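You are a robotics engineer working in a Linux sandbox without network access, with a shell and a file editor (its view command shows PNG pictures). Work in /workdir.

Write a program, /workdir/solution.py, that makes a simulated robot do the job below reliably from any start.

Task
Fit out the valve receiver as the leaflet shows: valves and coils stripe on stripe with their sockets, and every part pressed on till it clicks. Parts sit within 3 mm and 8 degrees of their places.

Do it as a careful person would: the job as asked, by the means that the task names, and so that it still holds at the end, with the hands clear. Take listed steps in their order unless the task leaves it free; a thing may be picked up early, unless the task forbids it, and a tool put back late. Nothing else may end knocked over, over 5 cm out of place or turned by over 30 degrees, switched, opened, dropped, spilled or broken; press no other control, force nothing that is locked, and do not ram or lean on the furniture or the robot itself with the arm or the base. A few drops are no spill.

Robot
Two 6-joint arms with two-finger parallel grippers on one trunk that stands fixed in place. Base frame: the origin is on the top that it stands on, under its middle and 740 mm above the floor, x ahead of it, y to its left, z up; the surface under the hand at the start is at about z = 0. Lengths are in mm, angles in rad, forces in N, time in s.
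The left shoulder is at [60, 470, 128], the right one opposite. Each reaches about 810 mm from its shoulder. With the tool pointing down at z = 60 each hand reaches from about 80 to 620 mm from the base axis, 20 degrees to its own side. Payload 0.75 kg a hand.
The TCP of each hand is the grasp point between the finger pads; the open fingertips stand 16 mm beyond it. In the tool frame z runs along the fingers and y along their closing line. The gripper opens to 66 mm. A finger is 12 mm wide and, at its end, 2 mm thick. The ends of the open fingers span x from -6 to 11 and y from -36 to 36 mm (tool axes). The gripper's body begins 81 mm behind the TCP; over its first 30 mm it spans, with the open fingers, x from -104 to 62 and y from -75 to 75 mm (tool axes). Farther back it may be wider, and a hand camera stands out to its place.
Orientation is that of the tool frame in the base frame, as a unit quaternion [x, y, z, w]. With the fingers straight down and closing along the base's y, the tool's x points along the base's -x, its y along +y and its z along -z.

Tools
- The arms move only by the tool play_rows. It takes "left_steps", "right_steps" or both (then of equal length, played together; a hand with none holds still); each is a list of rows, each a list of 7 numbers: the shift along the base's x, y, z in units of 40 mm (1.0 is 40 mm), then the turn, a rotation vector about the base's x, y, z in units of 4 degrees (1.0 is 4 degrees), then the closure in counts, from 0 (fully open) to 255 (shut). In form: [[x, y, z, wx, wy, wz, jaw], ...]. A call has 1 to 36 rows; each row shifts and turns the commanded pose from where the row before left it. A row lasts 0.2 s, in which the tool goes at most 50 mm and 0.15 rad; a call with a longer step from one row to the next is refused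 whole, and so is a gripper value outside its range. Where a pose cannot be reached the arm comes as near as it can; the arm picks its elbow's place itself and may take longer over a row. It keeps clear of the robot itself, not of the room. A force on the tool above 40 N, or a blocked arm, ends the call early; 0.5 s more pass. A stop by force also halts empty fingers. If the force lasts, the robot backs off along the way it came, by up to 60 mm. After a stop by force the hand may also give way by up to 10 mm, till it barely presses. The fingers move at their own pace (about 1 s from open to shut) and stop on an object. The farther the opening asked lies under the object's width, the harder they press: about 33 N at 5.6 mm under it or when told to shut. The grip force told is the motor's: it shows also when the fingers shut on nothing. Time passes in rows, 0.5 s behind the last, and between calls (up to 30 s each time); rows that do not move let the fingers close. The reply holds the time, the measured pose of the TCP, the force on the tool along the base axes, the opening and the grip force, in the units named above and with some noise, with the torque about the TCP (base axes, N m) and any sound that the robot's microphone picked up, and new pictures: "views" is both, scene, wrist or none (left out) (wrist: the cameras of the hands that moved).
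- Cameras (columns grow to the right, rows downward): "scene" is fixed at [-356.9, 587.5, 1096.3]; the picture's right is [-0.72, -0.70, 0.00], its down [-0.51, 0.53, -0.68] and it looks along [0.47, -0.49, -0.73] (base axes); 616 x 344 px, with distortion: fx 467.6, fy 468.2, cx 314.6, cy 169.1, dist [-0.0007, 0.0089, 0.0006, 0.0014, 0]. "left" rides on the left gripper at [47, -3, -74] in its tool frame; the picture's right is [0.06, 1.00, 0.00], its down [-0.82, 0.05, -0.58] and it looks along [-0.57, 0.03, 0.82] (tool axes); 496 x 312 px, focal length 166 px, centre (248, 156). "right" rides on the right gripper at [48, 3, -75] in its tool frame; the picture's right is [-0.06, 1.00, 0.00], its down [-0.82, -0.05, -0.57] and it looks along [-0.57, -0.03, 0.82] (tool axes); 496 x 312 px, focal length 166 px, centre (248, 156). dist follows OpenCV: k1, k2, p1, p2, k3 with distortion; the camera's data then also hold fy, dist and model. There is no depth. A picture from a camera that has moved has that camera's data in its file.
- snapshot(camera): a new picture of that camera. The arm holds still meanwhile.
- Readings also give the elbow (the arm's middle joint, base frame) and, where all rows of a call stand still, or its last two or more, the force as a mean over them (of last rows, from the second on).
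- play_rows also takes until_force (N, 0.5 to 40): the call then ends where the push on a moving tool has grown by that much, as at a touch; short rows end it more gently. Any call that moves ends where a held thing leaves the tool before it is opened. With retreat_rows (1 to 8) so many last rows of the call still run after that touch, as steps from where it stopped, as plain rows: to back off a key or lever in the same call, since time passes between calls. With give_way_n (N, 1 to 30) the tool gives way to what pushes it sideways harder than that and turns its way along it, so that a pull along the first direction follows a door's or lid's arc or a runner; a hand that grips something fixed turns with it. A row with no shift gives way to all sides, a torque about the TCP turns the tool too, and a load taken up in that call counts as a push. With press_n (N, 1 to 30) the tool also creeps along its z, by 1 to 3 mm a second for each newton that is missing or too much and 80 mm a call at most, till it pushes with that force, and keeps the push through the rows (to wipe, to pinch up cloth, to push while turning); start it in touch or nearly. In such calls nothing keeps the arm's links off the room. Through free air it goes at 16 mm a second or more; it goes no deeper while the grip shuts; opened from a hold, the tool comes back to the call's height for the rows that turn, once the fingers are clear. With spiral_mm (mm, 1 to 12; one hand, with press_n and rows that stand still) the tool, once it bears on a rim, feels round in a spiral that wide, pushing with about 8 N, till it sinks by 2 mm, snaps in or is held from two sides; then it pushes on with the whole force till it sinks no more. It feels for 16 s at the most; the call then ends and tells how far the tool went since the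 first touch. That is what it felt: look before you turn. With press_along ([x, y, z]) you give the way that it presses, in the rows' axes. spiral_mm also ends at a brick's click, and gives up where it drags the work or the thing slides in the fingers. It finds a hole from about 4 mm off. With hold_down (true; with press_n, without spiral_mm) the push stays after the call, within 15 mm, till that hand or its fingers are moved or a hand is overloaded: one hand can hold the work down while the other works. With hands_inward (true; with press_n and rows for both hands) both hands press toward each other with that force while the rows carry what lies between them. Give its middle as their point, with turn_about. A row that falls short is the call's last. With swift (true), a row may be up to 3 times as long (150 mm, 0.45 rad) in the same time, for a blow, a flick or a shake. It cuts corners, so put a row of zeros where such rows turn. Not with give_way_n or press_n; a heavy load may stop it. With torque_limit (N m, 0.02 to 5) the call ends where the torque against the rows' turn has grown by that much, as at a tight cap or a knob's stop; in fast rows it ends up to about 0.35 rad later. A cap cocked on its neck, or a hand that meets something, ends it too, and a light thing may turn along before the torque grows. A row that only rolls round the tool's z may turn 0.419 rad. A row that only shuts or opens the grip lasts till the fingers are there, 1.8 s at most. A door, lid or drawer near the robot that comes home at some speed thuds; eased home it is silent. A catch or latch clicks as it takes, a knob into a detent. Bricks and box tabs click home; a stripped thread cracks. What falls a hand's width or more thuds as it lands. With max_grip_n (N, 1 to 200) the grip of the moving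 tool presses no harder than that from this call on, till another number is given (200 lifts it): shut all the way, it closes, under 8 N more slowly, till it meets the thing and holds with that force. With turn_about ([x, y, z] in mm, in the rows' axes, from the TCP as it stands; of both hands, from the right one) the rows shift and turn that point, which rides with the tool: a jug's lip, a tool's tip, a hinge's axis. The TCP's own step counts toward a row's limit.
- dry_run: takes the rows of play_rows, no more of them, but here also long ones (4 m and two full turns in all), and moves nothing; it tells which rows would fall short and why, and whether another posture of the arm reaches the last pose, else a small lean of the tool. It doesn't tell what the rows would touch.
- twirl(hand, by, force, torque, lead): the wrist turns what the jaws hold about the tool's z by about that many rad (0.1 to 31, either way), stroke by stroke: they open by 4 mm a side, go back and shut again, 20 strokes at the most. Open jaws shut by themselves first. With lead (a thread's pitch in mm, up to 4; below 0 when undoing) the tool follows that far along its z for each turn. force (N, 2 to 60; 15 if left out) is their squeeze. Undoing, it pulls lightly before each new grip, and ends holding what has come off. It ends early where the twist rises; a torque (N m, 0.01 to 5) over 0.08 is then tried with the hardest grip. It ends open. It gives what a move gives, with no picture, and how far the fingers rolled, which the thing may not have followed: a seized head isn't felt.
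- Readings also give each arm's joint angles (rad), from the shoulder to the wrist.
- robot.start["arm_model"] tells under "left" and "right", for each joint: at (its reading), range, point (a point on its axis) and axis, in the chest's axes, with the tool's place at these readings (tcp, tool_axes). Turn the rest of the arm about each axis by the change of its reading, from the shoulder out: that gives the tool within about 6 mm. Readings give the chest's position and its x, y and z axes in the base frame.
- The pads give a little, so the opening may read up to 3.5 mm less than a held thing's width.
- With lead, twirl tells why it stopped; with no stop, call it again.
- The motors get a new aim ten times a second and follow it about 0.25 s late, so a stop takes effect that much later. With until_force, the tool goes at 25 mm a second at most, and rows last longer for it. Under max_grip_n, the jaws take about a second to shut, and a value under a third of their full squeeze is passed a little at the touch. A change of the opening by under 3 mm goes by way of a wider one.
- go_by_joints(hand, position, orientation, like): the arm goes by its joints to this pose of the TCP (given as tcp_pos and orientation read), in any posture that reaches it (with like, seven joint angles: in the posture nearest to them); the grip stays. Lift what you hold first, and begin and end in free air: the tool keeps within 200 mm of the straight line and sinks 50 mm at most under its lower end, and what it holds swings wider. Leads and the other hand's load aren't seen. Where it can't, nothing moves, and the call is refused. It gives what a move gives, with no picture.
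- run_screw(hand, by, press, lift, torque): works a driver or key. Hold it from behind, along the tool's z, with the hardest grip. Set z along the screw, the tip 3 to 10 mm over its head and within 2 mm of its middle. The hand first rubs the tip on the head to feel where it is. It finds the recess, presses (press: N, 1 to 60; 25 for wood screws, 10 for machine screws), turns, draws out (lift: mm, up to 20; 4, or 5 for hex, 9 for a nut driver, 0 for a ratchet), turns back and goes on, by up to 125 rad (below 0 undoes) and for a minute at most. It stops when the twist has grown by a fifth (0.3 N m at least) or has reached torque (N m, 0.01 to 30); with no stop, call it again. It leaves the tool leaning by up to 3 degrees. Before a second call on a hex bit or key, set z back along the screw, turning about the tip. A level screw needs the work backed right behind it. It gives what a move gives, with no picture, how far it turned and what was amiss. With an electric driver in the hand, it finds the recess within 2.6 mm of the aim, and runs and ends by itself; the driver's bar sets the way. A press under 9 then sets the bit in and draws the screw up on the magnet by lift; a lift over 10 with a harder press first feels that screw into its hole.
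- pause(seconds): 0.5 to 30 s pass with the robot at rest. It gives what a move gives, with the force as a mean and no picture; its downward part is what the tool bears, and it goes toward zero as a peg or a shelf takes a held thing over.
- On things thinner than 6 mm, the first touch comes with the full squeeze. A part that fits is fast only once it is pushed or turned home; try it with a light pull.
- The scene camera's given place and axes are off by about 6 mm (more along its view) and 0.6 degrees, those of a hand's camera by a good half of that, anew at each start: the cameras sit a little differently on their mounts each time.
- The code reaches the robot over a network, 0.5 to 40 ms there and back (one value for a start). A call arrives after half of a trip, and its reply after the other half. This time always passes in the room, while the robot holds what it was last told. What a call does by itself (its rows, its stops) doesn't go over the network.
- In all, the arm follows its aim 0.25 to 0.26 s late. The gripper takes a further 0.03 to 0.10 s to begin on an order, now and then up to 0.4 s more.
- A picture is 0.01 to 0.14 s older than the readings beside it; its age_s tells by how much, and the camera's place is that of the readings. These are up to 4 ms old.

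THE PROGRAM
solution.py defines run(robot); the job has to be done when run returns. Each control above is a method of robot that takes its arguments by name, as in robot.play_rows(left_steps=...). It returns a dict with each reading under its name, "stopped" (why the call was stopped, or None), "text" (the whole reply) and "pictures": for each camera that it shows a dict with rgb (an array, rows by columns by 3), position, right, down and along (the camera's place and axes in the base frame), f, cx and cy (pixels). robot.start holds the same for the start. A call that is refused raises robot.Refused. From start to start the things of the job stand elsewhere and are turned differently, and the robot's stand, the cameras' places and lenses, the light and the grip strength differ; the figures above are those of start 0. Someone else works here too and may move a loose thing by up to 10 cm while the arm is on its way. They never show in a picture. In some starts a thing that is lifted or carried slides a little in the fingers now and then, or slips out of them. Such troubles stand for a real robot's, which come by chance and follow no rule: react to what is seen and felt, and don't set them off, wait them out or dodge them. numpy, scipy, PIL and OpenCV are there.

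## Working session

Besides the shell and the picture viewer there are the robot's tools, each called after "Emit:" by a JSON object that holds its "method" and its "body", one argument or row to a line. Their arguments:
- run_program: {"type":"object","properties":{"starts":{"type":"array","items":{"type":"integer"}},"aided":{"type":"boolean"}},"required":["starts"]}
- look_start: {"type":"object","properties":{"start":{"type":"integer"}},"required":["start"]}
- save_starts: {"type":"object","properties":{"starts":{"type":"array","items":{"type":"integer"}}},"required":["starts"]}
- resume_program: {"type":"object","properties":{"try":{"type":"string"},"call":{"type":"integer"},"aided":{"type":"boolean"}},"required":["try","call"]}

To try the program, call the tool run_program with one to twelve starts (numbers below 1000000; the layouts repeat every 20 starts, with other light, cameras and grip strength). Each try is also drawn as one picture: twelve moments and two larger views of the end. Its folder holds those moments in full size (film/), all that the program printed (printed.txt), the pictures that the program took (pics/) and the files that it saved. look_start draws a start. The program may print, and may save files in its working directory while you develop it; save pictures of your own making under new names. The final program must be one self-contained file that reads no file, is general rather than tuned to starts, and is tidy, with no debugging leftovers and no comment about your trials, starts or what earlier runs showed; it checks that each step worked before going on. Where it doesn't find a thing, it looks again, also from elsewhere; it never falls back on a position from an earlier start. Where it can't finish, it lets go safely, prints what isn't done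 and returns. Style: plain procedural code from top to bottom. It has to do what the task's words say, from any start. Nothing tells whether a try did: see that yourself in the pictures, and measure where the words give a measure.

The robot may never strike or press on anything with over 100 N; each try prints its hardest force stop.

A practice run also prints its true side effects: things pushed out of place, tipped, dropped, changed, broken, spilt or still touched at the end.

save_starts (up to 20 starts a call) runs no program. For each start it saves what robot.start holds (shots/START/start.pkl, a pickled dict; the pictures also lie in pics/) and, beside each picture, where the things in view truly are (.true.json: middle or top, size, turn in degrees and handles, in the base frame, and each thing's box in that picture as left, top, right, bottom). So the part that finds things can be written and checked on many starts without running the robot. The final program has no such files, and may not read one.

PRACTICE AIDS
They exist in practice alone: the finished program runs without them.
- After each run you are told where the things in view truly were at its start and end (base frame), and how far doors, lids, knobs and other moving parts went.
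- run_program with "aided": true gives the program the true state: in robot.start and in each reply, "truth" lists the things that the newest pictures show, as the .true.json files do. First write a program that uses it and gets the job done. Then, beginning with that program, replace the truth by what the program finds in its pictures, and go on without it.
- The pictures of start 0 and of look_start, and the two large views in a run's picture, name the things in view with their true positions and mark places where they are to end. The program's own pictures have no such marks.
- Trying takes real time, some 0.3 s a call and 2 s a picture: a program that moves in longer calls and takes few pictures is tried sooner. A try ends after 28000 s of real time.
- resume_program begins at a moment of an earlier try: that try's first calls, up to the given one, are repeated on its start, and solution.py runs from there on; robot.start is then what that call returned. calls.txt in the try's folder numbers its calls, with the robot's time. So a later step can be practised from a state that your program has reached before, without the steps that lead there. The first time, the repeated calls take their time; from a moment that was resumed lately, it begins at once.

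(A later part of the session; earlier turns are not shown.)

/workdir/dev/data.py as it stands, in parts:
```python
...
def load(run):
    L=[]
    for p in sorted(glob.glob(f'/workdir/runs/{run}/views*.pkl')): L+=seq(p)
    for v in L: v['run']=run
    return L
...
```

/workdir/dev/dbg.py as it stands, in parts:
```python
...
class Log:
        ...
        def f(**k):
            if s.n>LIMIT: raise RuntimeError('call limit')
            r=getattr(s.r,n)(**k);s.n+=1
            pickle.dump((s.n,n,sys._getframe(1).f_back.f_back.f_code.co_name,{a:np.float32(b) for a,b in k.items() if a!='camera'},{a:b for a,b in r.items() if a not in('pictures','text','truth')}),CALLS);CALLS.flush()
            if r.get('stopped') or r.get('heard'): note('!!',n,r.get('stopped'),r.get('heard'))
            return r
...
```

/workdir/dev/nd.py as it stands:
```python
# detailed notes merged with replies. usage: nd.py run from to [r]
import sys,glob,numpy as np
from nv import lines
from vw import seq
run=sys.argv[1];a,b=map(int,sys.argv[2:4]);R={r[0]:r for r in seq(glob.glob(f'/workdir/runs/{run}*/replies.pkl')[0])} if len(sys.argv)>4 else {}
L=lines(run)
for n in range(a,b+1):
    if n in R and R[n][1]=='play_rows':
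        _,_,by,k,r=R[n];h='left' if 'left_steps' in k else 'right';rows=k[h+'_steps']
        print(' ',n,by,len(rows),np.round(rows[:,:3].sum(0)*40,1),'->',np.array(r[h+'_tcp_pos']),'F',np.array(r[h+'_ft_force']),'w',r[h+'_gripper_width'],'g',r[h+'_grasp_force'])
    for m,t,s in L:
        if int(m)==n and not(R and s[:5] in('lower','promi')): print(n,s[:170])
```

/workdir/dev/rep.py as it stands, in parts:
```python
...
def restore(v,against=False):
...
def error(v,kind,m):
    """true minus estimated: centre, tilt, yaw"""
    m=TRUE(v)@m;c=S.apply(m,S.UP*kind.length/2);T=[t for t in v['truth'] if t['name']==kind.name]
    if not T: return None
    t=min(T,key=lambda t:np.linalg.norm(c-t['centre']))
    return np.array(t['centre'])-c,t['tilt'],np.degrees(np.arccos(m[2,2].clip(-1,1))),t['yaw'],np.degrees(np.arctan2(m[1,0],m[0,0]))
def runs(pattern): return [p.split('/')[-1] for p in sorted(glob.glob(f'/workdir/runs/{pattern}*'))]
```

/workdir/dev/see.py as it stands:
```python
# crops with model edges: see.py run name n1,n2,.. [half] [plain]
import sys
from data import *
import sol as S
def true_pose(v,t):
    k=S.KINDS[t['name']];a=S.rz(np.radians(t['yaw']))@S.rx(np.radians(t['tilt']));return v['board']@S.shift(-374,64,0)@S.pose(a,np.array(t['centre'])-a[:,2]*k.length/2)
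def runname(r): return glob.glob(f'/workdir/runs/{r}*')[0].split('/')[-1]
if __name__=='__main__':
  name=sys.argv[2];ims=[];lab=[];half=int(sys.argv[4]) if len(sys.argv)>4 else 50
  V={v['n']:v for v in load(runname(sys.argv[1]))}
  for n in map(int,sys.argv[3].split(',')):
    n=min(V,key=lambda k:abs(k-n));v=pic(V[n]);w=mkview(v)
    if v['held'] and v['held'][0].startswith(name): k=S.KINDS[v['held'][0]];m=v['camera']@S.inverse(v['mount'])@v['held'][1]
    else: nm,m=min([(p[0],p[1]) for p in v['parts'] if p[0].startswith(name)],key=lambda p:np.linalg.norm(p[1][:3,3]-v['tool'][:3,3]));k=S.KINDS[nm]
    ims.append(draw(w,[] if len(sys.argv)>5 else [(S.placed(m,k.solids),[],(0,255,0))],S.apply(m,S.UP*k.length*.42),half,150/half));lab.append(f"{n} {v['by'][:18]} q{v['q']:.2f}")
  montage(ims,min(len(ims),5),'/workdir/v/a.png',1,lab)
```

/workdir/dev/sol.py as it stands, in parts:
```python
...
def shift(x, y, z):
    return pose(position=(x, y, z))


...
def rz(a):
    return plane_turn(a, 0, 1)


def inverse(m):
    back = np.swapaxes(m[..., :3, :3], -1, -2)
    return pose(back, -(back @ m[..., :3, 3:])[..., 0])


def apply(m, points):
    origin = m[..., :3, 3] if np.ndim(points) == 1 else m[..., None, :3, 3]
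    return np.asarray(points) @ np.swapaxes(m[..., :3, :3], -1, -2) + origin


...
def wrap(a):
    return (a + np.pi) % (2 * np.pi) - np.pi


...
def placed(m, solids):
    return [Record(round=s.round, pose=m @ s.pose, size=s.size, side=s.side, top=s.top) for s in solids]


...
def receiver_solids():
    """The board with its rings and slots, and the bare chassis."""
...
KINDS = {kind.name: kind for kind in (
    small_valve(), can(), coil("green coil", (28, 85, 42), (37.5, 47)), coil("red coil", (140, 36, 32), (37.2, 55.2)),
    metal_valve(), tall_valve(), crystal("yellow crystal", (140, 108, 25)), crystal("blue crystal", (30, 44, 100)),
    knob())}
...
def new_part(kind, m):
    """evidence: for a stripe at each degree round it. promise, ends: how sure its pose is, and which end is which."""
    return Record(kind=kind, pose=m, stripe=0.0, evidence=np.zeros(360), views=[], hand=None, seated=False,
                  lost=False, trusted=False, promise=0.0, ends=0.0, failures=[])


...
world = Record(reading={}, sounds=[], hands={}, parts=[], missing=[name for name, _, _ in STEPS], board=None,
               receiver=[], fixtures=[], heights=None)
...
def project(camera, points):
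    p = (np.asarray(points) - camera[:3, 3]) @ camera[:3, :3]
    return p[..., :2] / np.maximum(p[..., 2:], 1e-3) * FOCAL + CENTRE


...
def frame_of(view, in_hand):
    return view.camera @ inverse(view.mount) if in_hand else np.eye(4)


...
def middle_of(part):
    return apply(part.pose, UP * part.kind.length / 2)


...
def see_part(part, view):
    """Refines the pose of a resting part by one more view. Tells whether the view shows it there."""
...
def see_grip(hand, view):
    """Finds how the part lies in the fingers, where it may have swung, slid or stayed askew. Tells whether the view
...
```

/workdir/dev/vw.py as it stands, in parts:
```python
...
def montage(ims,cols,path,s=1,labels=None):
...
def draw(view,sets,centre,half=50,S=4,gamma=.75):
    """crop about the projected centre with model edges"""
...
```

```bash
cd /workdir; cat src/50_travel.py src/58_room.py src/55_survey.py
```

```text
# ---------------------------------------------------------------- moving clear of things

CELL, MAP_CORNER, MAP_SIZE = 2.0, np.array([-160.0, -720.0]), (480, 720)
MARGINS = (3, 6, 10, 16, 24, 34)
TIP_NEED = np.where(finger_points(0)[:, 2] > 4, 0.8, 3.0)


def cells_of(points):
    return np.clip(((points[..., :2] - MAP_CORNER) / CELL + 0.5).astype(np.int32), 0, np.array(MAP_SIZE) - 1)


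def with_solids(heights, solids):
    """The height map with these solids on it; all that lies under a solid counts as taken."""
    heights = heights.copy()
    for s in solids:
        points, patch = skin(s, 1000), np.zeros(MAP_SIZE, np.uint8)
        cv2.fillConvexPoly(patch, cv2.convexHull(np.ascontiguousarray(cells_of(points)[:, ::-1])), 1)
        np.maximum(heights, points[:, 2].max(), out=heights, where=patch > 0)
    return heights


def part_solids(without=()):
    """The hulls of the parts that no hand holds."""
    parts = [part for part in world.parts if not part.hand and not any(part is other for other in without)]
    return [s for part in parts for s in placed(part.pose, part.kind.hull)]


def terrain(without=(), more=()):
    """The height map with the parts on it, as it is and widened by each of the margins."""
    layers = [with_solids(world.heights, part_solids(without) + list(more))]
    for growth in np.diff(np.round(np.r_[0, MARGINS] / CELL - 0.1)).astype(int):
        layers.append(cv2.dilate(layers[-1], cv2.getStructuringElement(cv2.MORPH_ELLIPSE, (2 * growth + 1,) * 2)))
    return np.dstack(layers)


def height_at(ground, points):
    cells = cells_of(points)
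    return ground[cells[..., 0], cells[..., 1]]


def margins_kept(ground, points, need):
    """How many of the margins each set of points keeps, with need (mm) to spare above the ground; -1 if it touches."""
    return ((points[..., 2] - need)[..., None] >= height_at(ground, points)).all(-2).sum(-1) - 1


def forearm_points(hand, q):
    along = (rz(q[..., 0]) @ ry(q[..., 1] + q[..., 2]))[..., None, :, 2]
    return apply(tool_at(hand, q), [[0, 0, -HAND_LENGTH]]) - np.linspace(0, FOREARM, 13)[:, None] * along


def hand_room(ground, poses, width):
    """0 where the hand does not fit, 1 where it only just does, up to 5 where it has plenty of room."""
    return np.clip(np.minimum(margins_kept(ground, apply(poses, finger_points(width)), TIP_NEED) + 1,
                              margins_kept(ground, apply(poses, BODY_POINTS), 7) - 1), 0, 5)


def other_hand(hand):
    return world.hands["left" if hand.side == "right" else "right"]


def free_to_travel(hand, ground, q, margin=5):
    """Whether hand, forearm and load are clear of the ground and of the other arm at each of these readings."""
    points = [BODY_POINTS, finger_points(FULL_OPENING)]
    points += [apply(hand.grip, hand.held.kind.points)] if hand.held else []
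    points, forearm = apply(tool_at(hand, q), np.vstack(points)), forearm_points(hand, q)
    free = (margins_kept(ground, points, 22) >= margin) & (margins_kept(ground, forearm, 50) > margin)
    other = other_hand(hand)
    joints = read_joints(other)
    balls = np.vstack([forearm_points(other, joints), apply(tool_at(other, joints), [[0, 0, -40], [-30, 0, -115]])])
    own = np.concatenate([points[..., ::4, :], forearm], -2)
    return free & (np.linalg.norm(own[..., None, :] - balls, axis=-1).min((-1, -2)) > 115)


def ladder(hand, q):
    """Readings that lead up from q: straight up as far as the arm reaches, and then by its shoulder."""
    rungs = [q]
    for _ in range(12):
        above = joints_for(hand, raised(tool_at(hand, rungs[-1]), 22))
        straight = leeway(above) > 0 and above[2] > (0.82 if len(rungs) > 2 else 0.62)
        smooth = np.abs(above - rungs[-1]).max() < 0.3
        rungs.append(above if straight and smooth else rungs[-1] + [0, -0.05, 0.03 * (len(rungs) > 5), 0, 0, 0])
    return np.array(rungs)


def route(hand, ground, goal, margin):
    """A path of joint readings to goal that goes up, across and down, no higher than needed; or None."""
    up, down = ladder(hand, read_joints(hand)), ladder(hand, goal)
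    starts, ends = (np.nonzero(free_to_travel(hand, ground, rungs, margin))[0] for rungs in (up, down))
    pairs = [(i, j) for i in starts[::2] for j in ends[::2]]
    for i, j in sorted(pairs, key=lambda pair: (sum(pair), max(pair))):
        across = joint_path(hand, up[i], down[j])
        if free_to_travel(hand, ground, np.linspace(up[i], down[j], 2 * len(across) + 1), margin).all():
            return list(up[1:i + 1]) + across + list(down[:j][::-1])
    note("no route", margin, len(starts), len(ends), list(up[0]), list(goal))
    return None


def short_cut(hand, ground, m):
    """A straight path to a pose near by, if the hand has about as much room on the way as at its ends; or None."""
    path = line_path(hand, tool(hand), m, 15.0) if np.linalg.norm(m[:3, 3] - tool(hand)[:3, 3]) < 140 else None
    if path is None or hand.held:
        return None
    room = hand_room(ground, tool_at(hand, np.array([read_joints(hand)] + path)), FULL_OPENING * (1 - hand.jaw / 255))
    return path if room.min() >= np.clip(min(room[0], room[-1]), 3, 4) else None


def travel(hand, ground, m):
    """Takes the tool to m. Tells whether it got there."""
    goal = joints_for(hand, m)
    for _ in range(2 * (leeway(goal) > -1e-6)):
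        path = short_cut(hand, ground, m) or route(hand, ground, goal, 5) or route(hand, ground, goal, 3)
        if path is None or not drive(hand, path):
            return False
        if np.linalg.norm(tool(hand)[:3, 3] - m[:3, 3]) < 24:
            return True
        note("short", tool(hand), m)
    return False


def rise(hand, ground):
    """Lifts the hand until it is well clear of everything."""
    rungs = ladder(hand, read_joints(hand))
    free = free_to_travel(hand, ground, rungs)
    return drive(hand, list(rungs[1:max(free.argmax(), 2) + 1 if free.any() else 7]))


def slide(hand, m, step=25.0):
    """Takes the tool to m along a straight line. Tells whether it got there."""
    path = line_path(hand, tool(hand), m, step)
    return path is not None and drive(hand, path)


def park(hand, ground):
    side = np.sign(SHOULDERS[hand.side][1])
    rest = pose(leaning(-10 * side, 0), SHOULDERS[hand.side] + [230, -40 * side, 130])
    return np.linalg.norm(tool(hand)[:3, 3] - rest[:3, 3]) < 40 or travel(hand, ground, rest)


# ---------------------------------------------------------------- getting to know the place

ROBOT_BODY = [cone(0, 0, 0, 900, 45, 45, (40, 42, 55))] + [
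    cone(x, y, 0, top, radius, radius, (35, 35, 36)) for x, y, _ in SHOULDERS.values()
    for top, radius in ((25, 105), (130, 70))]
OUT_OF_BOUNDS = [box(745, 900, -900, 900, 0, 400), box(-200, 900, -900, -660, 0, 400), box(-200, 900, 660, 900, 0, 400)]
BEHIND_BOARD = np.array([190, 0, 0])


def scene_pixels(picture, points):
    x, y, z = ((points - picture["position"]) @ picture[axis] for axis in ("right", "down", "along"))
    return np.stack([x / z * picture["f"] + picture["cx"], y / z * picture["fy"] + picture["cy"]], -1)


def scene_agreement(picture, image, solids, m, shifts):
    """For each shift of the solids from m, how well their colours correlate with the scene camera's picture."""
    solids, origin = placed(m, solids), picture["position"]
    corners = unit(np.vstack([skin(s, 1000) for s in solids]) - origin)
    axes = np.array([picture["right"], picture["down"], picture["along"]])
    slopes = (corners @ axes[:2].T) / (corners @ axes[2:].T)
    grid = np.meshgrid(*np.linspace(slopes.min(0) - 0.02, slopes.max(0) + 0.02, 48).T, [1])
    rays = unit(np.dstack(grid).reshape(-1, 3) @ axes)
    depth, index, colours, _ = cast(solids, origin, rays)
    widened = cv2.dilate(np.where(index < 0, 0, depth).reshape(48, 48), np.ones((5, 5))).ravel()
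    points = (origin + rays * np.where(index < 0, widened, depth)[:, None])[widened > 0]
    expected = log_colour(np.where(index[:, None] < 0, TABLE[0].top, colours))[widened > 0]
    seen = sample(image, scene_pixels(picture, points + shifts[:, None]))
    expected, seen = (3 * logs - 2.5 * logs.mean(-1, keepdims=True) for logs in (expected, seen))
    expected, seen = (unit((logs - logs.mean(-2, keepdims=True)).reshape(logs.shape[:-2] + (-1,)))
                      for logs in (expected, seen))
    return seen @ expected


def find_in_scene(picture, solids, middle, spread):
    """The pose on the table, about middle, at which the solids agree best with the scene picture, and how well."""
    matrix = np.array([[picture["f"], 0, picture["cx"]], [0, picture["fy"], picture["cy"]], [0, 0, 1]])
    image = log_colour(cv2.undistort(picture["rgb"], matrix, np.array(picture["dist"], float)))
    best = (-1, shift(*middle, 0))
    for reach, step, turns in ((spread, 20, range(-64, 65, 8)), (24, 6, range(-8, 9, 2)), (8, 2, np.arange(-2, 2.1, 0.5))):
        offsets = np.arange(-reach, reach + 1, step)
        shifts, start, best = np.dstack(np.meshgrid(offsets, offsets, [0])).reshape(-1, 3), best[1], (-1, None)
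        for m in start @ pose(rz(np.radians(turns))):
            scores = scene_agreement(picture, cv2.GaussianBlur(image, (0, 0), 0.5 + step / 10), solids, m, shifts)
            best = max(best, (scores.max(), shift(*shifts[scores.argmax()]) @ m), key=lambda pair: pair[0])
    return best


def leaflet_steps(m, play=(0, 0)):
    """The leaflet at m as a flight of steps for the height map, with this much play forwards and sideways."""
    return placed(m, [box(-play[0], 193, -210 - play[1], 210 + play[1], 0, 4)] + [
        box(8 + 0.51 * z - play[0], 193, -210 - play[1], 210 + play[1], 0, z + 8) for z in range(0, 262, 8)])


def find_leaflet(views):
    """The pose behind the receiver at which the views show paper just within the leaflet's outline and not round it."""
    sides = [apply(LEAFLET[1].pose, [(0, y * sign, z) for z in range(-140, -20, 10) for sign in (-1, 1)])
             for y in (203, 217)]
    inside, outside = (np.vstack([rim, [(x, y, 3) for y in range(-200, 201, 20)]]) for rim, x in zip(sides, (6, -7)))
    places = BEHIND_BOARD + np.dstack(np.meshgrid(np.arange(-30, 31, 3), np.arange(-80, 81, 4), [0])).reshape(-1, 3)
    poses = (world.board @ pose(rz(np.radians([-2, 0, 2]))[:, None], places)).reshape(-1, 4, 4)
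    paper = [np.exp(-unlikeness(view.balanced, np.array(PAPER), 0.75, 1.45, 1, 0.04))[..., None] for view in views]
    scores = fused(views, paper, apply(poses, inside))[0] - fused(views, paper, apply(poses, outside))[0]
    return poses[scores.mean((1, 2)).argmax()]


def map_room(leaflet_solids, clutter=np.zeros(MAP_SIZE, np.float32)):
    world.heights = with_solids(clutter, world.receiver + ROBOT_BODY + OUT_OF_BOUNDS + leaflet_solids)


def clutter_heights(views):
    """How high the things may be that lie round the board, or that may lie where the views do not reach."""
    floor = floor_between(MAP_CORNER, MAP_CORNER + CELL * np.array(MAP_SIZE))
    heights = np.clip(1.8 * (clutter_depth(views, floor) - PITCH), 0, UNKNOWN_HEIGHT) * (floor[..., 2] < BOARD_TOP / 2)
    return cv2.resize(np.float32(heights), MAP_SIZE[::-1])


def meet_receiver(hand):
    """Looks at the receiver until two views agree on it, which calibrates the arm. Tells whether they did."""
    agreed, unlearnt, ground = 0, (hand.errors, hand.covariance), wary_terrain()
    park(other_hand(hand), ground)
    landmarks = apply(world.board, [(x, y, SOCKET_TOP) for x in range(-90, 91, 30) for y in range(-150, 151, 30)])
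    for _, m in choose_views([hand], ground + 50, landmarks + 50 * UP, 5):
        if travel(hand, ground, m):
            quality = look(hand).quality
            note("meet", hand.side, quality, m)
            agreed = agreed + 1 if quality > 0.28 else 0
            if not agreed:
                hand.errors, hand.covariance = unlearnt
            if agreed == 2:
                return True
    return False


def get_to_know_the_place():
    """Finds the receiver, calibrates the arms on it, and finds what lies round it. Tells whether that worked."""
    picture = robot.start["pictures"]["scene"]
    for attempt in range(3):
        world.board = find_in_scene(picture, receiver_solids(), (380, 0), 240)[1]
        world.receiver = placed(world.board, receiver_solids())
        map_room(leaflet_steps(world.board @ shift(*BEHIND_BOARD), (30, 80)))
        for side in SHOULDERS:
            world.hands[side] = new_hand(side)
        if all(meet_receiver(hand) for hand in world.hands.values()):
            break
        for hand in world.hands.values():
            park(hand, wary_terrain())
        picture = robot.snapshot(camera="scene")["pictures"]["scene"]
    else:
        return False
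    views = survey(*work_area(), 18)
    for view in views:
        view.camera = tool_at(view.hand, view.joints) @ mount(view.hand)
        set_against(view)
    leaflet = find_leaflet(views)
    world.fixtures = placed(leaflet, LEAFLET) + ROBOT_BODY
    for view in views:
        set_against(view)
    map_room(leaflet_steps(leaflet, (3, 8)), clutter_heights(views))
    take_in(views, *work_area())
    return True


# ---------------------------------------------------------------- choosing where to look from

def view_worth(ground, cameras, mask, points, facing=UP):
    """How well each camera sees each point on a surface with this facing, from 0 to 1, and from which direction."""
    local = apply(inverse(cameras), points)
    depth = np.maximum(local[..., 2], 1)
    column, row = np.moveaxis(local[..., :2] / depth[..., None] * FOCAL + CENTRE, -1, 0)
    free = 1 - mask[row.clip(0, HEIGHT - 1).astype(int), column.clip(0, WIDTH - 1).astype(int)]
    back = cameras[:, None, :3, 3] - points
    for height in (20, 45, 80):
        on_the_way = points + back * (height / np.maximum(back[..., 2:], 1))
        free = free * (on_the_way[..., 2] > height_at(ground[..., 0], on_the_way))
    sharp = np.minimum(230 / np.sqrt(depth * np.linalg.norm(back, axis=2)), 1.15) ** 2
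    return np.float32(free * sharp * np.clip(((unit(back) * facing).sum(-1) - 0.35) / 0.35, 0, 1)), np.float32(unit(back))


def choose_views(hands, ground, points, count, taken=(), facing=UP):
    """Hands and tool poses that together show the points best, beyond what the views already taken show."""
    options = []
    middle, spread = points.mean(0), np.ptp(points, axis=0) / 2 + 140
    for hand in hands:
        random = np.random.default_rng(len(taken))
        places = np.c_[middle[:2] + spread[:2] * random.uniform(-1, 1, (3000, 2)), random.uniform(150, 250, 3000)]
        poses = pose(leaning(random.uniform(-180, 180, 3000), random.uniform(-28, 22, 3000)), places)
        q = joints_for(hand, poses)
        usable = np.nonzero((leeway(q) > 0.08) & (np.abs(q[:, 3]) < 1) & (np.abs(q[:, 5]) < 2.4))[0][:900]
        usable = usable[free_to_travel(hand, ground, q[usable])][:450]
        mask = finger_mask(mount(hand), FULL_OPENING, 10)
        mask[:12] = mask[:, :12] = mask[:, -12:] = 1
        options += [(hand, m, worth, directions) for m, worth, directions
                    in zip(poses[usable], *view_worth(ground, poses[usable] @ mount(hand), mask, points, facing))]
    if not options:
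        return []
    worth, directions = np.array([o[2] for o in options]), np.array([o[3] for o in options])
    fresh, covered, chosen = np.ones_like(worth), np.zeros(len(points)), []
    known = [[result[0] for result in view_worth(ground, view.camera[None], view.mask, points, facing)]
             for view in taken]
    while len(chosen) < count:
        if known:
            seen, seen_from = known.pop()
        else:
            chosen.append(((1 - np.exp(-worth * fresh)) @ np.exp(-covered)).argmax())
            seen, seen_from = worth[chosen[-1]] * fresh[chosen[-1]], directions[chosen[-1]]
        covered += seen
        fresh *= 1 - np.minimum(seen, 0.9) * np.exp(((directions * seen_from).sum(2) - 1) / 0.07)
    return [options[i][:2] for i in chosen]


def look_over(ground, points, count, taken, facing=UP):
    """Takes this many more pictures of the points."""
    stations, views = choose_views(world.hands.values(), ground, points, count, taken, facing), []
    for hand in world.hands.values():
        left = [m for owner, m in stations if owner is hand]
        if left:
            park(other_hand(hand), ground)
        while left:
            joints = joints_for(hand, np.array(left))
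            m = left.pop(np.abs((joints - read_joints(hand)) * [3, 3, 2, 1, 1, 1]).max(1).argmin())
            hand.jaw = 0.0
            if travel(hand, ground, m):
                views.append(look(hand))
        park(hand, ground)
    return views


def table_points(ground, low, high, step):
    """Points where the middle of a part may be, between these corners."""
    places = np.stack(np.meshgrid(*[np.arange(a, b, step) for a, b in zip(low, high)]), -1).reshape(-1, 2)
    heights = height_at(ground[..., 0], places)
    return np.c_[places, heights + 15][heights < SOCKET_TOP + 1]
```

```bash
cd /workdir/dev; python3 see.py 021_start49 blue 600,602,261,101 40; cp ../v/a.png ../v/b.png;  python3 see.py 021_start49 red 252,254,275,279,300,302,304,306,326,264 45; cat data.py rep.py | head -70
```

```text
import sys,glob,pickle,numpy as np,cv2
sys.path.insert(0,'/workdir/dev')
from vw import *
np.set_printoptions(precision=1,suppress=True,linewidth=200)
def load(run):
    L=[]
    for p in sorted(glob.glob(f'/workdir/runs/{run}/views*.pkl')): L+=seq(p)
    for v in L: v['run']=run
    return L
def pic(v):
    if v['rgb'].ndim!=3: v=dict(v,rgb=cv2.imdecode(v['rgb'],1))
    return v
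# restore the program's state from a logged view
from see import *
cv2.setNumThreads(1)
def restore(v,against=False):
    v=pic(v);w=S.world;w.board=v['board'];w.receiver=S.placed(w.board,S.receiver_solids());w.parts=[];w.fixtures=[]
    hand=S.Record(side=v['side'],held=None,grip=np.eye(4))
    for name,m,stripe,seated,held in v['parts']:
        p=S.new_part(S.KINDS[name],m);p.stripe=stripe;p.seated=seated;p.ends=1;w.parts.append(p)
        if held: p.hand=hand;hand.held=p;hand.grip=v['held'][1]
    view=mkview(v);view.quality=v['q']
    if against: S.set_against(view)
    return hand,view
def TRUE(v): return S.shift(374,-64,0)@S.inverse(v['board'])
def error(v,kind,m):
    """true minus estimated: centre, tilt, yaw"""
    m=TRUE(v)@m;c=S.apply(m,S.UP*kind.length/2);T=[t for t in v['truth'] if t['name']==kind.name]
    if not T: return None
    t=min(T,key=lambda t:np.linalg.norm(c-t['centre']))
    return np.array(t['centre'])-c,t['tilt'],np.degrees(np.arccos(m[2,2].clip(-1,1))),t['yaw'],np.degrees(np.arctan2(m[1,0],m[0,0]))
def runs(pattern): return [p.split('/')[-1] for p in sorted(glob.glob(f'/workdir/runs/{pattern}*'))]
```

View /workdir/v/b.png

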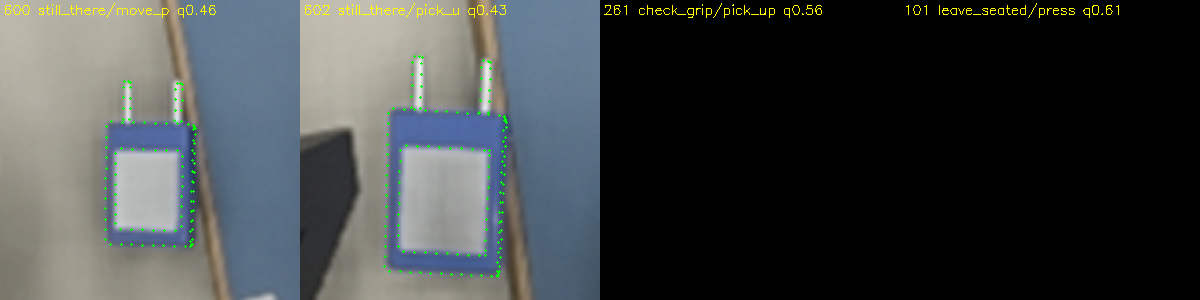

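View /workdir/v/a.png

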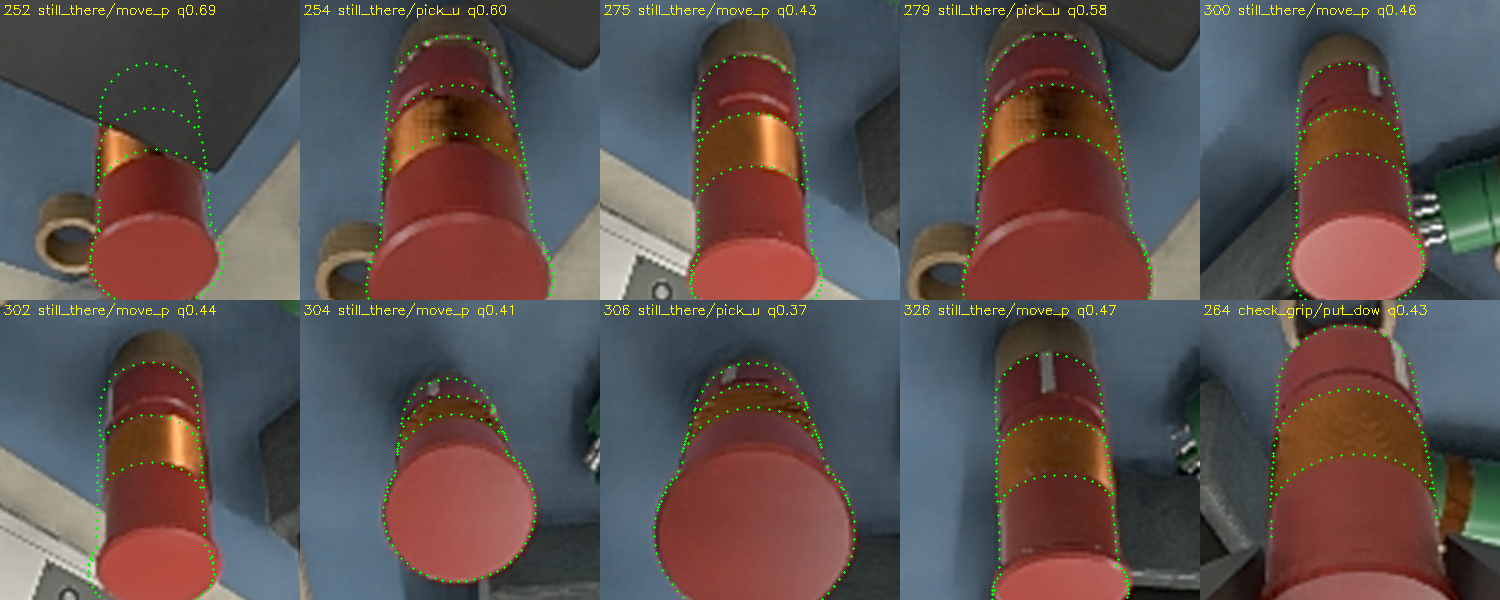

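```bash
cd /workdir/dev; python3 nd.py 021_start48 437 670 | grep picked | cut -c1-200 | head -20; cat > t_lost.py <<'E'
# crops at the true pose: t_lost.py run name a b count
from rep import *
run=runname(sys.argv[1]);name=sys.argv[2];a,b=int(sys.argv[3]),int(sys.argv[4]);V=[v for v in load(run) if a<=v['n']<=b];ims=[];lab=[]
T=[(v,t) for v in V for t in v['truth'] if t['name']==name];t=T[-1][1];print(t['centre'],t['yaw'],t['tilt'])
k=S.KINDS[name];m=true_pose(V[0],t);c=S.apply(m,S.UP*k.length/2)
def ok(v):
    p=S.project(v['camera'],c);return 40<p[0]<456 and 30<p[1]<230
V=sorted([v for v in V if ok(v)],key=lambda v:np.linalg.norm(v['camera'][:3,3]-c))[:int(sys.argv[5])]
for v in V:
    hand,view=restore(v);ims.append(draw(view,[],c,75,2));lab.append(str(v['n']))
montage(ims,5,'/workdir/v/a.png',1,lab)
E
python3 t_lost.py 021_start48 "tall valve" 437 560 10
```

```text
449 picked [[tall valve [356.0 -260.9 67.1] 0.42 1.00]]
459 picked [[tall valve [355.6 -261.9 66.8] 0.34 1.00]]
464 picked [[tall valve [355.6 -261.9 66.8] 0.34 1.00]]
469 picked [[tall valve [355.6 -261.9 66.8] 0.34 1.00]]
503 picked [[tall valve [356.9 -261.5 67.1] 0.40 1.00]]
514 picked [[tall valve [357.1 -261.7 67.1] 0.39 1.00]]
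525 picked [[tall valve [357.2 -261.8 67.1] 0.41 1.00]]
535 picked [[tall valve [357.2 -261.7 67.1] 0.35 1.00]]
569 picked [[tall valve [356.9 -261.9 67.1] 0.40 1.00]]
579 picked [[tall valve [356.8 -262.1 67.1] 0.42 1.00]]
590 picked [[tall valve [356.4 -261.8 67.1] 0.38 1.00]]
601 picked [[tall valve [356.6 -261.4 67.1] 0.37 1.00]]
635 picked [[tall valve [356.4 -261.9 67.1] 0.40 1.00]]
645 picked [[tall valve [356.6 -262.0 67.1] 0.42 1.00]]
656 picked [[tall valve [356.4 -261.9 67.1] 0.39 1.00]]
667 picked [[tall valve [356.7 -261.4 67.1] 0.37 1.00]]
[369.0, -249.0, 72.0] -113.0 20
```

View /workdir/v/a.png

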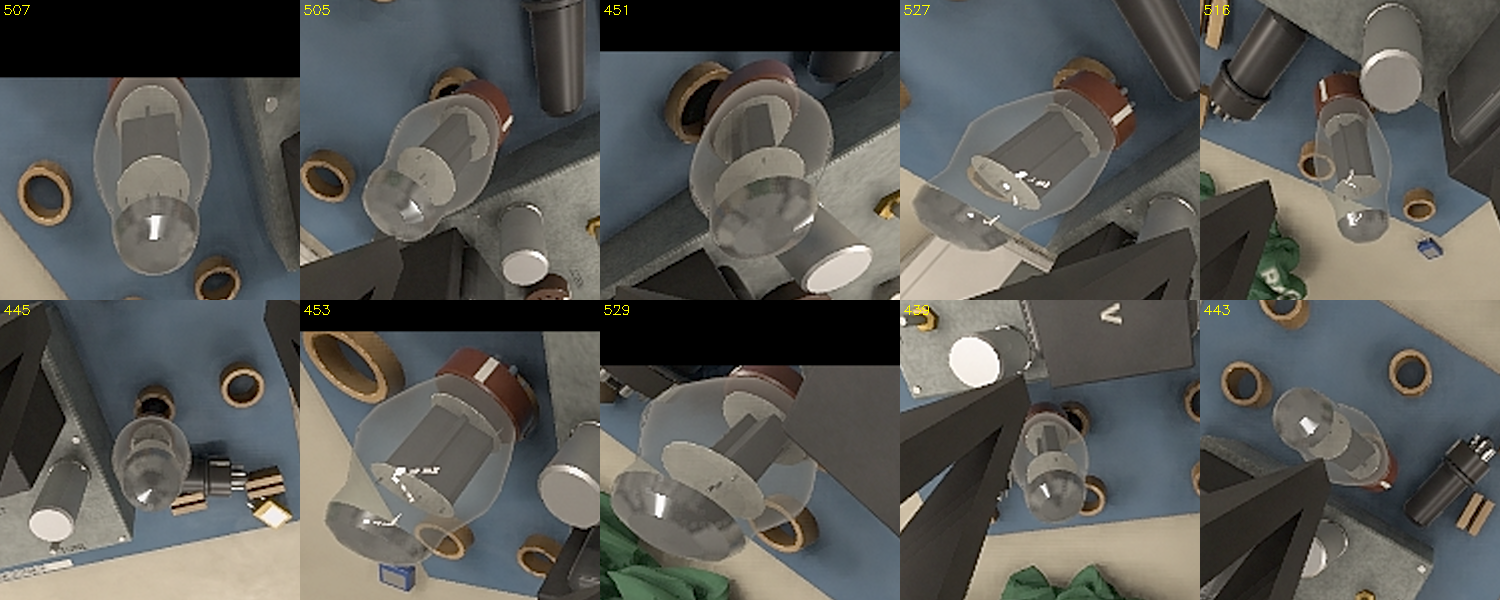

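```bash
cd /workdir/dev; cat vw.py | head -60; cat > mk_stripe.py <<'E'
from rep import *
out=[]
for run in sum([runs(p) for p in sys.argv[2:]],[]):
    V=load(run)
    for i,v in enumerate(V):
        if not v['by'].startswith(('still_there','check_grip','leave_seated')): continue
        hand,view=restore(v)
        if hand.held: part=hand.held
        else: part=min(S.world.parts,key=lambda p:np.linalg.norm(S.middle_of(p)-S.apply(v['tool'],[0,0,40])))
        if not part.kind.stripe: continue
        if hand.held: S.see_grip(hand,view);m=S.frame_of(view,True)@hand.grip
        else:
            if not S.see_part(part,view): continue
            m=part.pose
        e=error(v,part.kind,m)
        if e is None or e[1]>25 or np.linalg.norm(e[0])>8: continue
        d=(v['board']@S.shift(-374,64,0))[:3,:3]@S.rz(np.radians(e[3]))@[0,-1,0];d=m[:3,:3].T@d
        true=np.arctan2(d[0],-d[1])
        out.append(dict(run=run,n=v['n'],by=v['by'],kind=part.kind.name,m=m,true=true,rgb=v['rgb'],camera=v['camera'],mask=view.mask>0.5,board=v['board'],parts=[(p.kind.name,p.pose) for p in S.world.parts if p is not part and not p.hand]))
    print(run,len(out),flush=True)
for o in out: o['mask']=np.packbits(o['mask'])
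pickle.dump(out,open(sys.argv[1],'wb'))
E
(timeout 550 python3 mk_stripe.py /tmp/st1.pkl 017 > /tmp/1.out 2>&1 &) ; timeout 550 python3 mk_stripe.py /tmp/st2.pkl 021 2>&1 | tail -7; sleep 15; tail -3 /tmp/1.out
```

```text
import sys,pickle,numpy as np,cv2
sys.path.insert(0,'/workdir/dev')
def seq(p):
    f=open(p,'rb');L=[]
    while True:
        try: L.append(pickle.load(f))
        except (EOFError,pickle.UnpicklingError): return L
def views(run): return seq(f'/workdir/runs/{run}/views.pkl')
def montage(ims,cols,path,s=1,labels=None):
    out=[]
    for j,im in enumerate(ims):
        im=cv2.resize(np.ascontiguousarray(im[:,:,::-1]),None,fx=s,fy=s,interpolation=cv2.INTER_CUBIC)
        if labels: cv2.putText(im,str(labels[j]),(3,14),0,0.45,(0,255,255),1)
        out.append(im)
    H=max(o.shape[0] for o in out);W=max(o.shape[1] for o in out)
    out=[cv2.copyMakeBorder(o,0,H-o.shape[0],0,W-o.shape[1],0) for o in out]
    while len(out)%cols: out.append(np.zeros_like(out[0]))
    cv2.imwrite(path,np.vstack([np.hstack(out[i:i+cols]) for i in range(0,len(out),cols)]))
def virtual(v,c,half=60,n=300,up=(0,0,1)):
    """undistorted crop looking at c, half mm wide"""
    cam=v['camera'];o=cam[:3,3];z=np.array(c,float)-o;d=np.linalg.norm(z);z/=d
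    u=np.array(up,float)
    if abs(u@z)>.97: u=-cam[:3,1]
    x=np.cross(z,u);x/=np.linalg.norm(x);y=np.cross(z,x)
    g=(np.arange(n)-n/2+.5)*2*half/n
    P=np.array(c)+g[None,:,None]*x+g[:,None,None]*y
    p=(P-o)@cam[:3,:3];uv=(p[...,:2]/np.maximum(p[...,2:],1e-3)*166+[247.5,155.5]).astype(np.float32)
    return cv2.remap(v['rgb'],uv,None,cv2.INTER_CUBIC),P
def mkview(v):
    from sol import Record,log_colour,finger_mask
    return Record(rgb=v['rgb'],image=v['rgb'].astype(np.float32),camera=v['camera'],mount=v['mount'],mask=finger_mask(v['mount'],v['width']),width=v['width'])
def draw(view,sets,centre,half=50,S=4,gamma=.75):
    """crop about the projected centre with model edges"""
    from sol import model_edges,project
    c=np.rint(project(view.camera,np.array(centre,float)));x0,y0=c-half
    A=np.array([[S,0,-x0*S],[0,S,-y0*S]],float);im=cv2.warpAffine(view.rgb,A,(int(2*half*S),int(2*half*S)),flags=cv2.INTER_CUBIC)
    im=(255*(im/255.)**gamma).astype(np.uint8)
    for own,others,col in sets:
        e=model_edges(own,others,view.camera,view.mask,2.5)
        for p in project(view.camera,e.points): cv2.circle(im,tuple(int(round(t)) for t in A[:,:2]@p+A[:,2]),1,col,-1)
    return im
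def plot(series,title='',w=620,h=200):
    im=np.full((h,w,3),255,np.uint8)
    for k,(y,col) in enumerate(series):
        y=np.asarray(y,float);lo,hi=y.min(),y.max()+1e-9;p=np.c_[np.linspace(8,w-8,len(y)),h-8-(y-lo)/(hi-lo)*(h-30)].astype(np.int32)
        cv2.polylines(im,[p],False,col,1,cv2.LINE_AA);[cv2.circle(im,tuple(map(int,x)),2,col,-1) for x in p];cv2.putText(im,'%.2f..%.2f'%(lo,hi),(90+170*k,14),0,.45,col)
    cv2.putText(im,title,(3,14),0,.45,(0,0,0));return im
  File "/workdir/dev/sol.py", line 888, in colour_merit
    pixels, worth = sight(view, points + apply(m, UP * kind.length / 2))
                    ~~~~~^^^^^^^^^^^^^^^^^^^^^^^^^^^^^^^^^^^^^^^^^^^^^^^
  File "/workdir/dev/sol.py", line 858, in sight
    seen = (1 - sample(view.mask, pixels)) * (sample(view.depth, pixels) > far - 6) * (back @ view.camera[:3, 2] < 0)
                                                     ^^^^^^^^^^
AttributeError: 'types.SimpleNamespace' object has no attribute 'depth'
    seen = (1 - sample(view.mask, pixels)) * (sample(view.depth, pixels) > far - 6) * (back @ view.camera[:3, 2] < 0)
                                                     ^^^^^^^^^^
AttributeError: 'types.SimpleNamespace' object has no attribute 'depth'
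```

```bash
cd /workdir/dev; cat ../src/43_colours.py; sed -i 's/hand,view=restore(v)$/hand,view=restore(v,not v["held"])/' mk_stripe.py; (timeout 550 python3 mk_stripe.py /tmp/st1.pkl 017 > /tmp/1.out 2>&1 &) ; timeout 550 python3 mk_stripe.py /tmp/st2.pkl 021 2>&1 | tail -2; sleep 15; tail -2 /tmp/1.out
```

```text
# ---------------------------------------------------------------- colours

PIXELS = np.stack(np.meshgrid(np.arange(0.5, WIDTH, 2), np.arange(0.5, HEIGHT, 2)), -1)
PALETTE = np.array([BLACK, (66, 68, 68), MIRROR, (140, 36, 32), (28, 85, 42), (140, 108, 25), (30, 44, 100),
                    (75, 36, 28), (75, 36, 12)], np.float32)
VIVID = np.std(log_colour(PALETTE), 1)
PITCH = 4.0


def unlikeness(image, expected, darkest, brightest, palest, tolerance):
    """How far each pixel is from the expected colour, which may be shaded, lit or paled within these limits."""
    wanted = log_colour(expected * np.clip(image.sum(-1) / expected.sum(-1), darkest, brightest)[..., None])
    logs = log_colour(image)
    tone, wanted_tone = logs - logs.mean(-1, keepdims=True), wanted - wanted.mean(-1, keepdims=True)
    strength = np.clip((tone * wanted_tone).sum(-1) / ((wanted_tone ** 2).sum(-1) + 1e-6), palest, 2 - palest)
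    off_tone = ((tone - strength[..., None] * wanted_tone) ** 2).sum(-1)
    return np.log1p(((logs - wanted).mean(-1) ** 2 / 9 + off_tone) / tolerance ** 2)


def set_against(view):
    """Notes in the view how far the fixed things are, its white-balanced picture, and where that shows others."""
    solids = world.receiver + world.fixtures + TABLE
    solids += [s for part in world.parts if part.seated for s in placed(part.pose, part.kind.solids)]
    depth, _, colour, _ = cast(solids, view.camera[:3, 3], rays_of(view.camera, PIXELS).reshape(-1, 3))
    view.depth, expected = (cv2.resize(np.float32(values).reshape(*PIXELS.shape[:2], -1), (WIDTH, HEIGHT))
                            for values in (np.minimum(depth, 2000), colour))
    image, expected = cv2.GaussianBlur(view.image, (0, 0), 0.6), cv2.GaussianBlur(expected, (0, 0), 1.0)
    ratio = np.log((image + 1) / (expected + 1))[view.mask == 0][::7]
    tones = ratio - ratio.mean(1, keepdims=True)
    plain = np.argsort(np.abs(tones).sum(1) + view.depth[view.mask == 0][::7] / 2000)[:len(tones) // 3]
    view.balanced = image / np.exp(np.median(tones[plain], 0) + np.percentile(ratio[plain].mean(1), 70))
    tolerance = 0.035 + 0.07 * cv2.morphologyEx(log_colour(expected), cv2.MORPH_GRADIENT, np.ones((3, 3))).max(2)
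    view.strange = np.min([unlikeness(view.balanced, np.roll(expected, offset, (0, 1)), 0.55, 1.2, 0.9, tolerance)
                           for offset in ((0, 0), (1, 1), (1, -1), (-1, 1), (-1, -1))], 0).clip(0, 3)


def likeness(colours, strange, shade):
    """How much more these colours look like a shade of the palette than like the background."""
    return np.clip(strange - unlikeness(colours, PALETTE[shade], 0.5, 1.9, 0.55, 0.035 + 0.15 * VIVID[shade]), -1.5, 2)


def sight(view, points):
    """Where the view shows these points, and how well."""
    pixels, back = project(view.camera, points), view.camera[:3, 3] - points
    far = np.linalg.norm(back, axis=-1)
    seen = (1 - sample(view.mask, pixels)) * (sample(view.depth, pixels) > far - 6) * (back @ view.camera[:3, 2] < 0)
    return pixels, np.float32(seen * np.minimum(250 / far, 1.2) ** 2 * np.clip(back[..., 2] / far / 0.3 - 1.3, 0, 1))


def probes(kind, rotation):
    """Points on and round a part that is turned so, from its middle, with a weight and a shade for each."""
    solids = placed(pose(rotation) @ shift(0, 0, -kind.length / 2), kind.solids)
    step = PITCH * (1 + (kind.length > 50))
    places = np.dstack(np.meshgrid(*[np.arange(-80, 81, step)] * 2)).reshape(-1, 2)
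    rays = unit(np.c_[places, np.full(len(places), -3000)])
    depth, index, colours, _ = cast(solids, 3000 * UP, rays)
    points, colours = 3000 * UP + rays[index >= 0] * depth[index >= 0, None], colours[index >= 0]
    if rotation[2, 2] > 0.9:
        core = (np.arange(20, kind.length - 10, 5) - kind.length / 2)[:, None] * rotation[:, 2]
        points = np.vstack([points, core])
        colours = np.vstack([colours] + [cast(solids, p + [0, 200, 0], -np.eye(3)[1:2])[2] for p in core])
    shades = np.linalg.norm(log_colour(colours)[:, None] - log_colour(PALETTE), axis=2).argmin(1)
    weights = (0.3 + VIVID[shades]) / np.sqrt(np.bincount(shades)[shades])
    gaps = np.linalg.norm(places[:, None] - points[:, :2], axis=2)
    ring = np.abs(gaps.min(1) - 5 - 1.3 * step) < step / 2
    nearest = gaps[ring].argmin(1)
    return (np.vstack([points, np.c_[places[ring], points[nearest, 2]]]),
            np.r_[weights / weights.sum(), np.full(len(nearest), -0.9 / len(nearest))], np.r_[shades, shades[nearest]])


def colour_merit(kind, m, views):
    """How much the colours in the views speak for a part of this kind at m."""
    points, weights, shades = probes(kind, m[:3, :3])
    total, seen = np.zeros(len(points)), 0.4
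    for view in views:
        pixels, worth = sight(view, points + apply(m, UP * kind.length / 2))
        total += worth * likeness(sample(view.balanced, pixels), sample(view.strange, pixels), shades)
        seen = seen + worth
    return weights @ np.where(weights > 0, total / seen, np.maximum(total / seen, 0))


def pin_sign(m, view):
    """How clearly the view shows a crystal's two pins below m."""
    across = np.arange(-1.5, 1.6, 0.5)[:, None] + [-3, 0, 3]
    points = np.array([[[[(x + dx, 0, z) for z in (2, 4, 6)] for dx in row] for row in across] for x in (-6.2, 6.2)])
    pixels, worth = sight(view, apply(m, points.reshape(-1, 3)).reshape(points.shape))
    left, middle, right = np.moveaxis(log_colour(sample(view.image, pixels)).mean(-1), 2, 0)
    ridges = np.maximum(np.minimum(middle - left, middle - right), np.minimum(left - middle, right - middle))
    return worth.min() * np.clip(6 * ridges.mean(2).min(0).max(), 0, 1)


def mouth_sign(m, view):
    """How much the foot of a can at m looks open: dull grey, where a closed end would mirror the ground."""
    points = apply(m, rz(np.arange(0, 6.2, 0.4)) @ [10, 0, 0])
    pixels, worth = sight(view, points)
    rays = unit(points - view.camera[:3, 3])
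    facing = rays @ m[:3, 2]
    mirrored = cast(world.receiver + TABLE, m[:3, 3], rays - 2 * facing[:, None] * m[:3, 2])[2]
    colours = sample(view.balanced, pixels)
    signs = unlikeness(colours, mirrored, 0.6, 1.1, 0.5, 0.04) - unlikeness(colours, PALETTE[1], 0.6, 1.25, 1, 0.04)
    return np.mean(worth * (facing > 0.35) * signs.clip(-1, 1))


021_start50 255
021_start63 321
017_start43 244
017_start44 304
```

```bash
cd /workdir/dev; sleep 20; cat > t_stripe.py <<'E'
from rep import *
D=pickle.load(open('/tmp/st1.pkl','rb'))+pickle.load(open('/tmp/st2.pkl','rb'))
def prep(o):
    view=S.Record(image=pic(o)['rgb'].astype(np.float32),camera=o['camera'],mask=np.unpackbits(o['mask'])[:312*496].reshape(312,496).astype(np.float32))
    others=S.placed(o['board'],S.receiver_solids())+[s for n,m in o['parts'] for s in S.placed(m,S.KINDS[n].solids)]
    return S.new_part(S.KINDS[o['kind']],o['m']),view,others
def off(o):
    c=S.apply(S.inverse(o['m']),o['camera'][:3,3]);return abs(np.degrees(S.wrap(np.arctan2(c[0],-c[1])-o['true']))),np.degrees(np.arctan2(np.hypot(c[0],c[1])-15,c[2]-22))
def bench(f,thr,show=0):
    R=[]
    for i,o in enumerate(D):
        part,view,others=prep(o);s=f(part,o['m'],view,others);d=np.abs(np.degrees(S.wrap(np.radians(np.arange(360))-o['true'])))
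        R.append((i,*off(o),s[d<12].max(),s[d>25].max(),np.degrees(S.wrap(np.radians(s.argmax())-o['true'])),np.percentile(s[d>25],10),s[d<5].mean()))
    R=np.array(R)
    for a,b in((0,20),(20,40),(40,55),(55,70),(70,90),(90,181)):
      for c,e in((0,22),(22,90)):
        r=R[(R[:,1]>=a)&(R[:,1]<b)&(R[:,2]>=c)&(R[:,2]<e)]
        if len(r): print(a,b,'steep' if c==0 else 'slant',len(r),'hit %.2f'%(r[:,3]>thr).mean(),'true',np.percentile(r[:,3],[5,25,50]).round(2).tolist(),'false',np.percentile(r[:,4],[90,100]).round(2).tolist(),'neg %.2f'%np.median(r[:,6]),'err %.1f'%np.sqrt(np.mean(r[r[:,3]>np.maximum(thr,r[:,4]),5]**2)) if (r[:,3]>thr).any() else '')
    return R
if __name__=='__main__':
    print(len(D));R=bench(S.stripe_signs,.35)
    bad=[int(r[0]) for r in R if r[1]<65 and r[3]<.35][:24]+[int(r[0]) for r in R[np.argsort(-R[:,4])[:8]]];ims=[];lab=[]
    for i in bad:
        o=pic(D[i]);k=S.KINDS[o['kind']];p=S.apply(o['m'],S.rz(o['true'])@[0,-k.stripe,0]+22*S.UP);v=S.Record(rgb=o['rgb'],camera=o['camera'])
        ims.append(draw(v,[],p,24,3.75));lab.append('%d %d/%d %.2f %.2f'%(i,R[i,1],R[i,2],R[i,3],R[i,4]))
    montage(ims,8,'/workdir/v/a.png',1,lab)
E
python3 t_stripe.py | head -20
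```

```text
675
0 20 steep 53 hit 0.79 true [0.0, 0.59, 0.85] false [0.0, 0.0] neg -0.27 err 0.7
0 20 slant 249 hit 0.96 true [0.4, 0.79, 0.98] false [0.0, 0.05] neg -0.53 err 0.8
20 40 steep 16 hit 0.50 true [-0.12, -0.01, 0.35] false [0.0, 0.0] neg -0.33 err 1.1
20 40 slant 120 hit 0.88 true [0.0, 0.54, 0.82] false [0.0, 0.36] neg -0.60 err 2.4
40 55 slant 45 hit 0.11 true [-0.04, 0.0, 0.07] false [0.0, 0.01] neg -0.60 err 2.1
55 70 steep 4 hit 0.00 true [0.0, 0.0, 0.0] false [0.0, 0.0] neg -0.39 
55 70 slant 12 hit 0.00 true [0.0, 0.01, 0.03] false [0.0, 0.0] neg -0.60 
70 90 steep 2 hit 0.00 true [0.0, 0.0, 0.0] false [0.0, 0.0] neg -0.60 
70 90 slant 23 hit 0.00 true [0.0, 0.0, 0.0] false [0.0, 0.0] neg -0.60 
90 181 steep 23 hit 0.00 true [0.0, 0.0, 0.0] false [0.0, 0.0] neg -0.44 
90 181 slant 120 hit 0.00 true [0.0, 0.0, 0.0] false [0.01, 0.1] neg -0.60 
```

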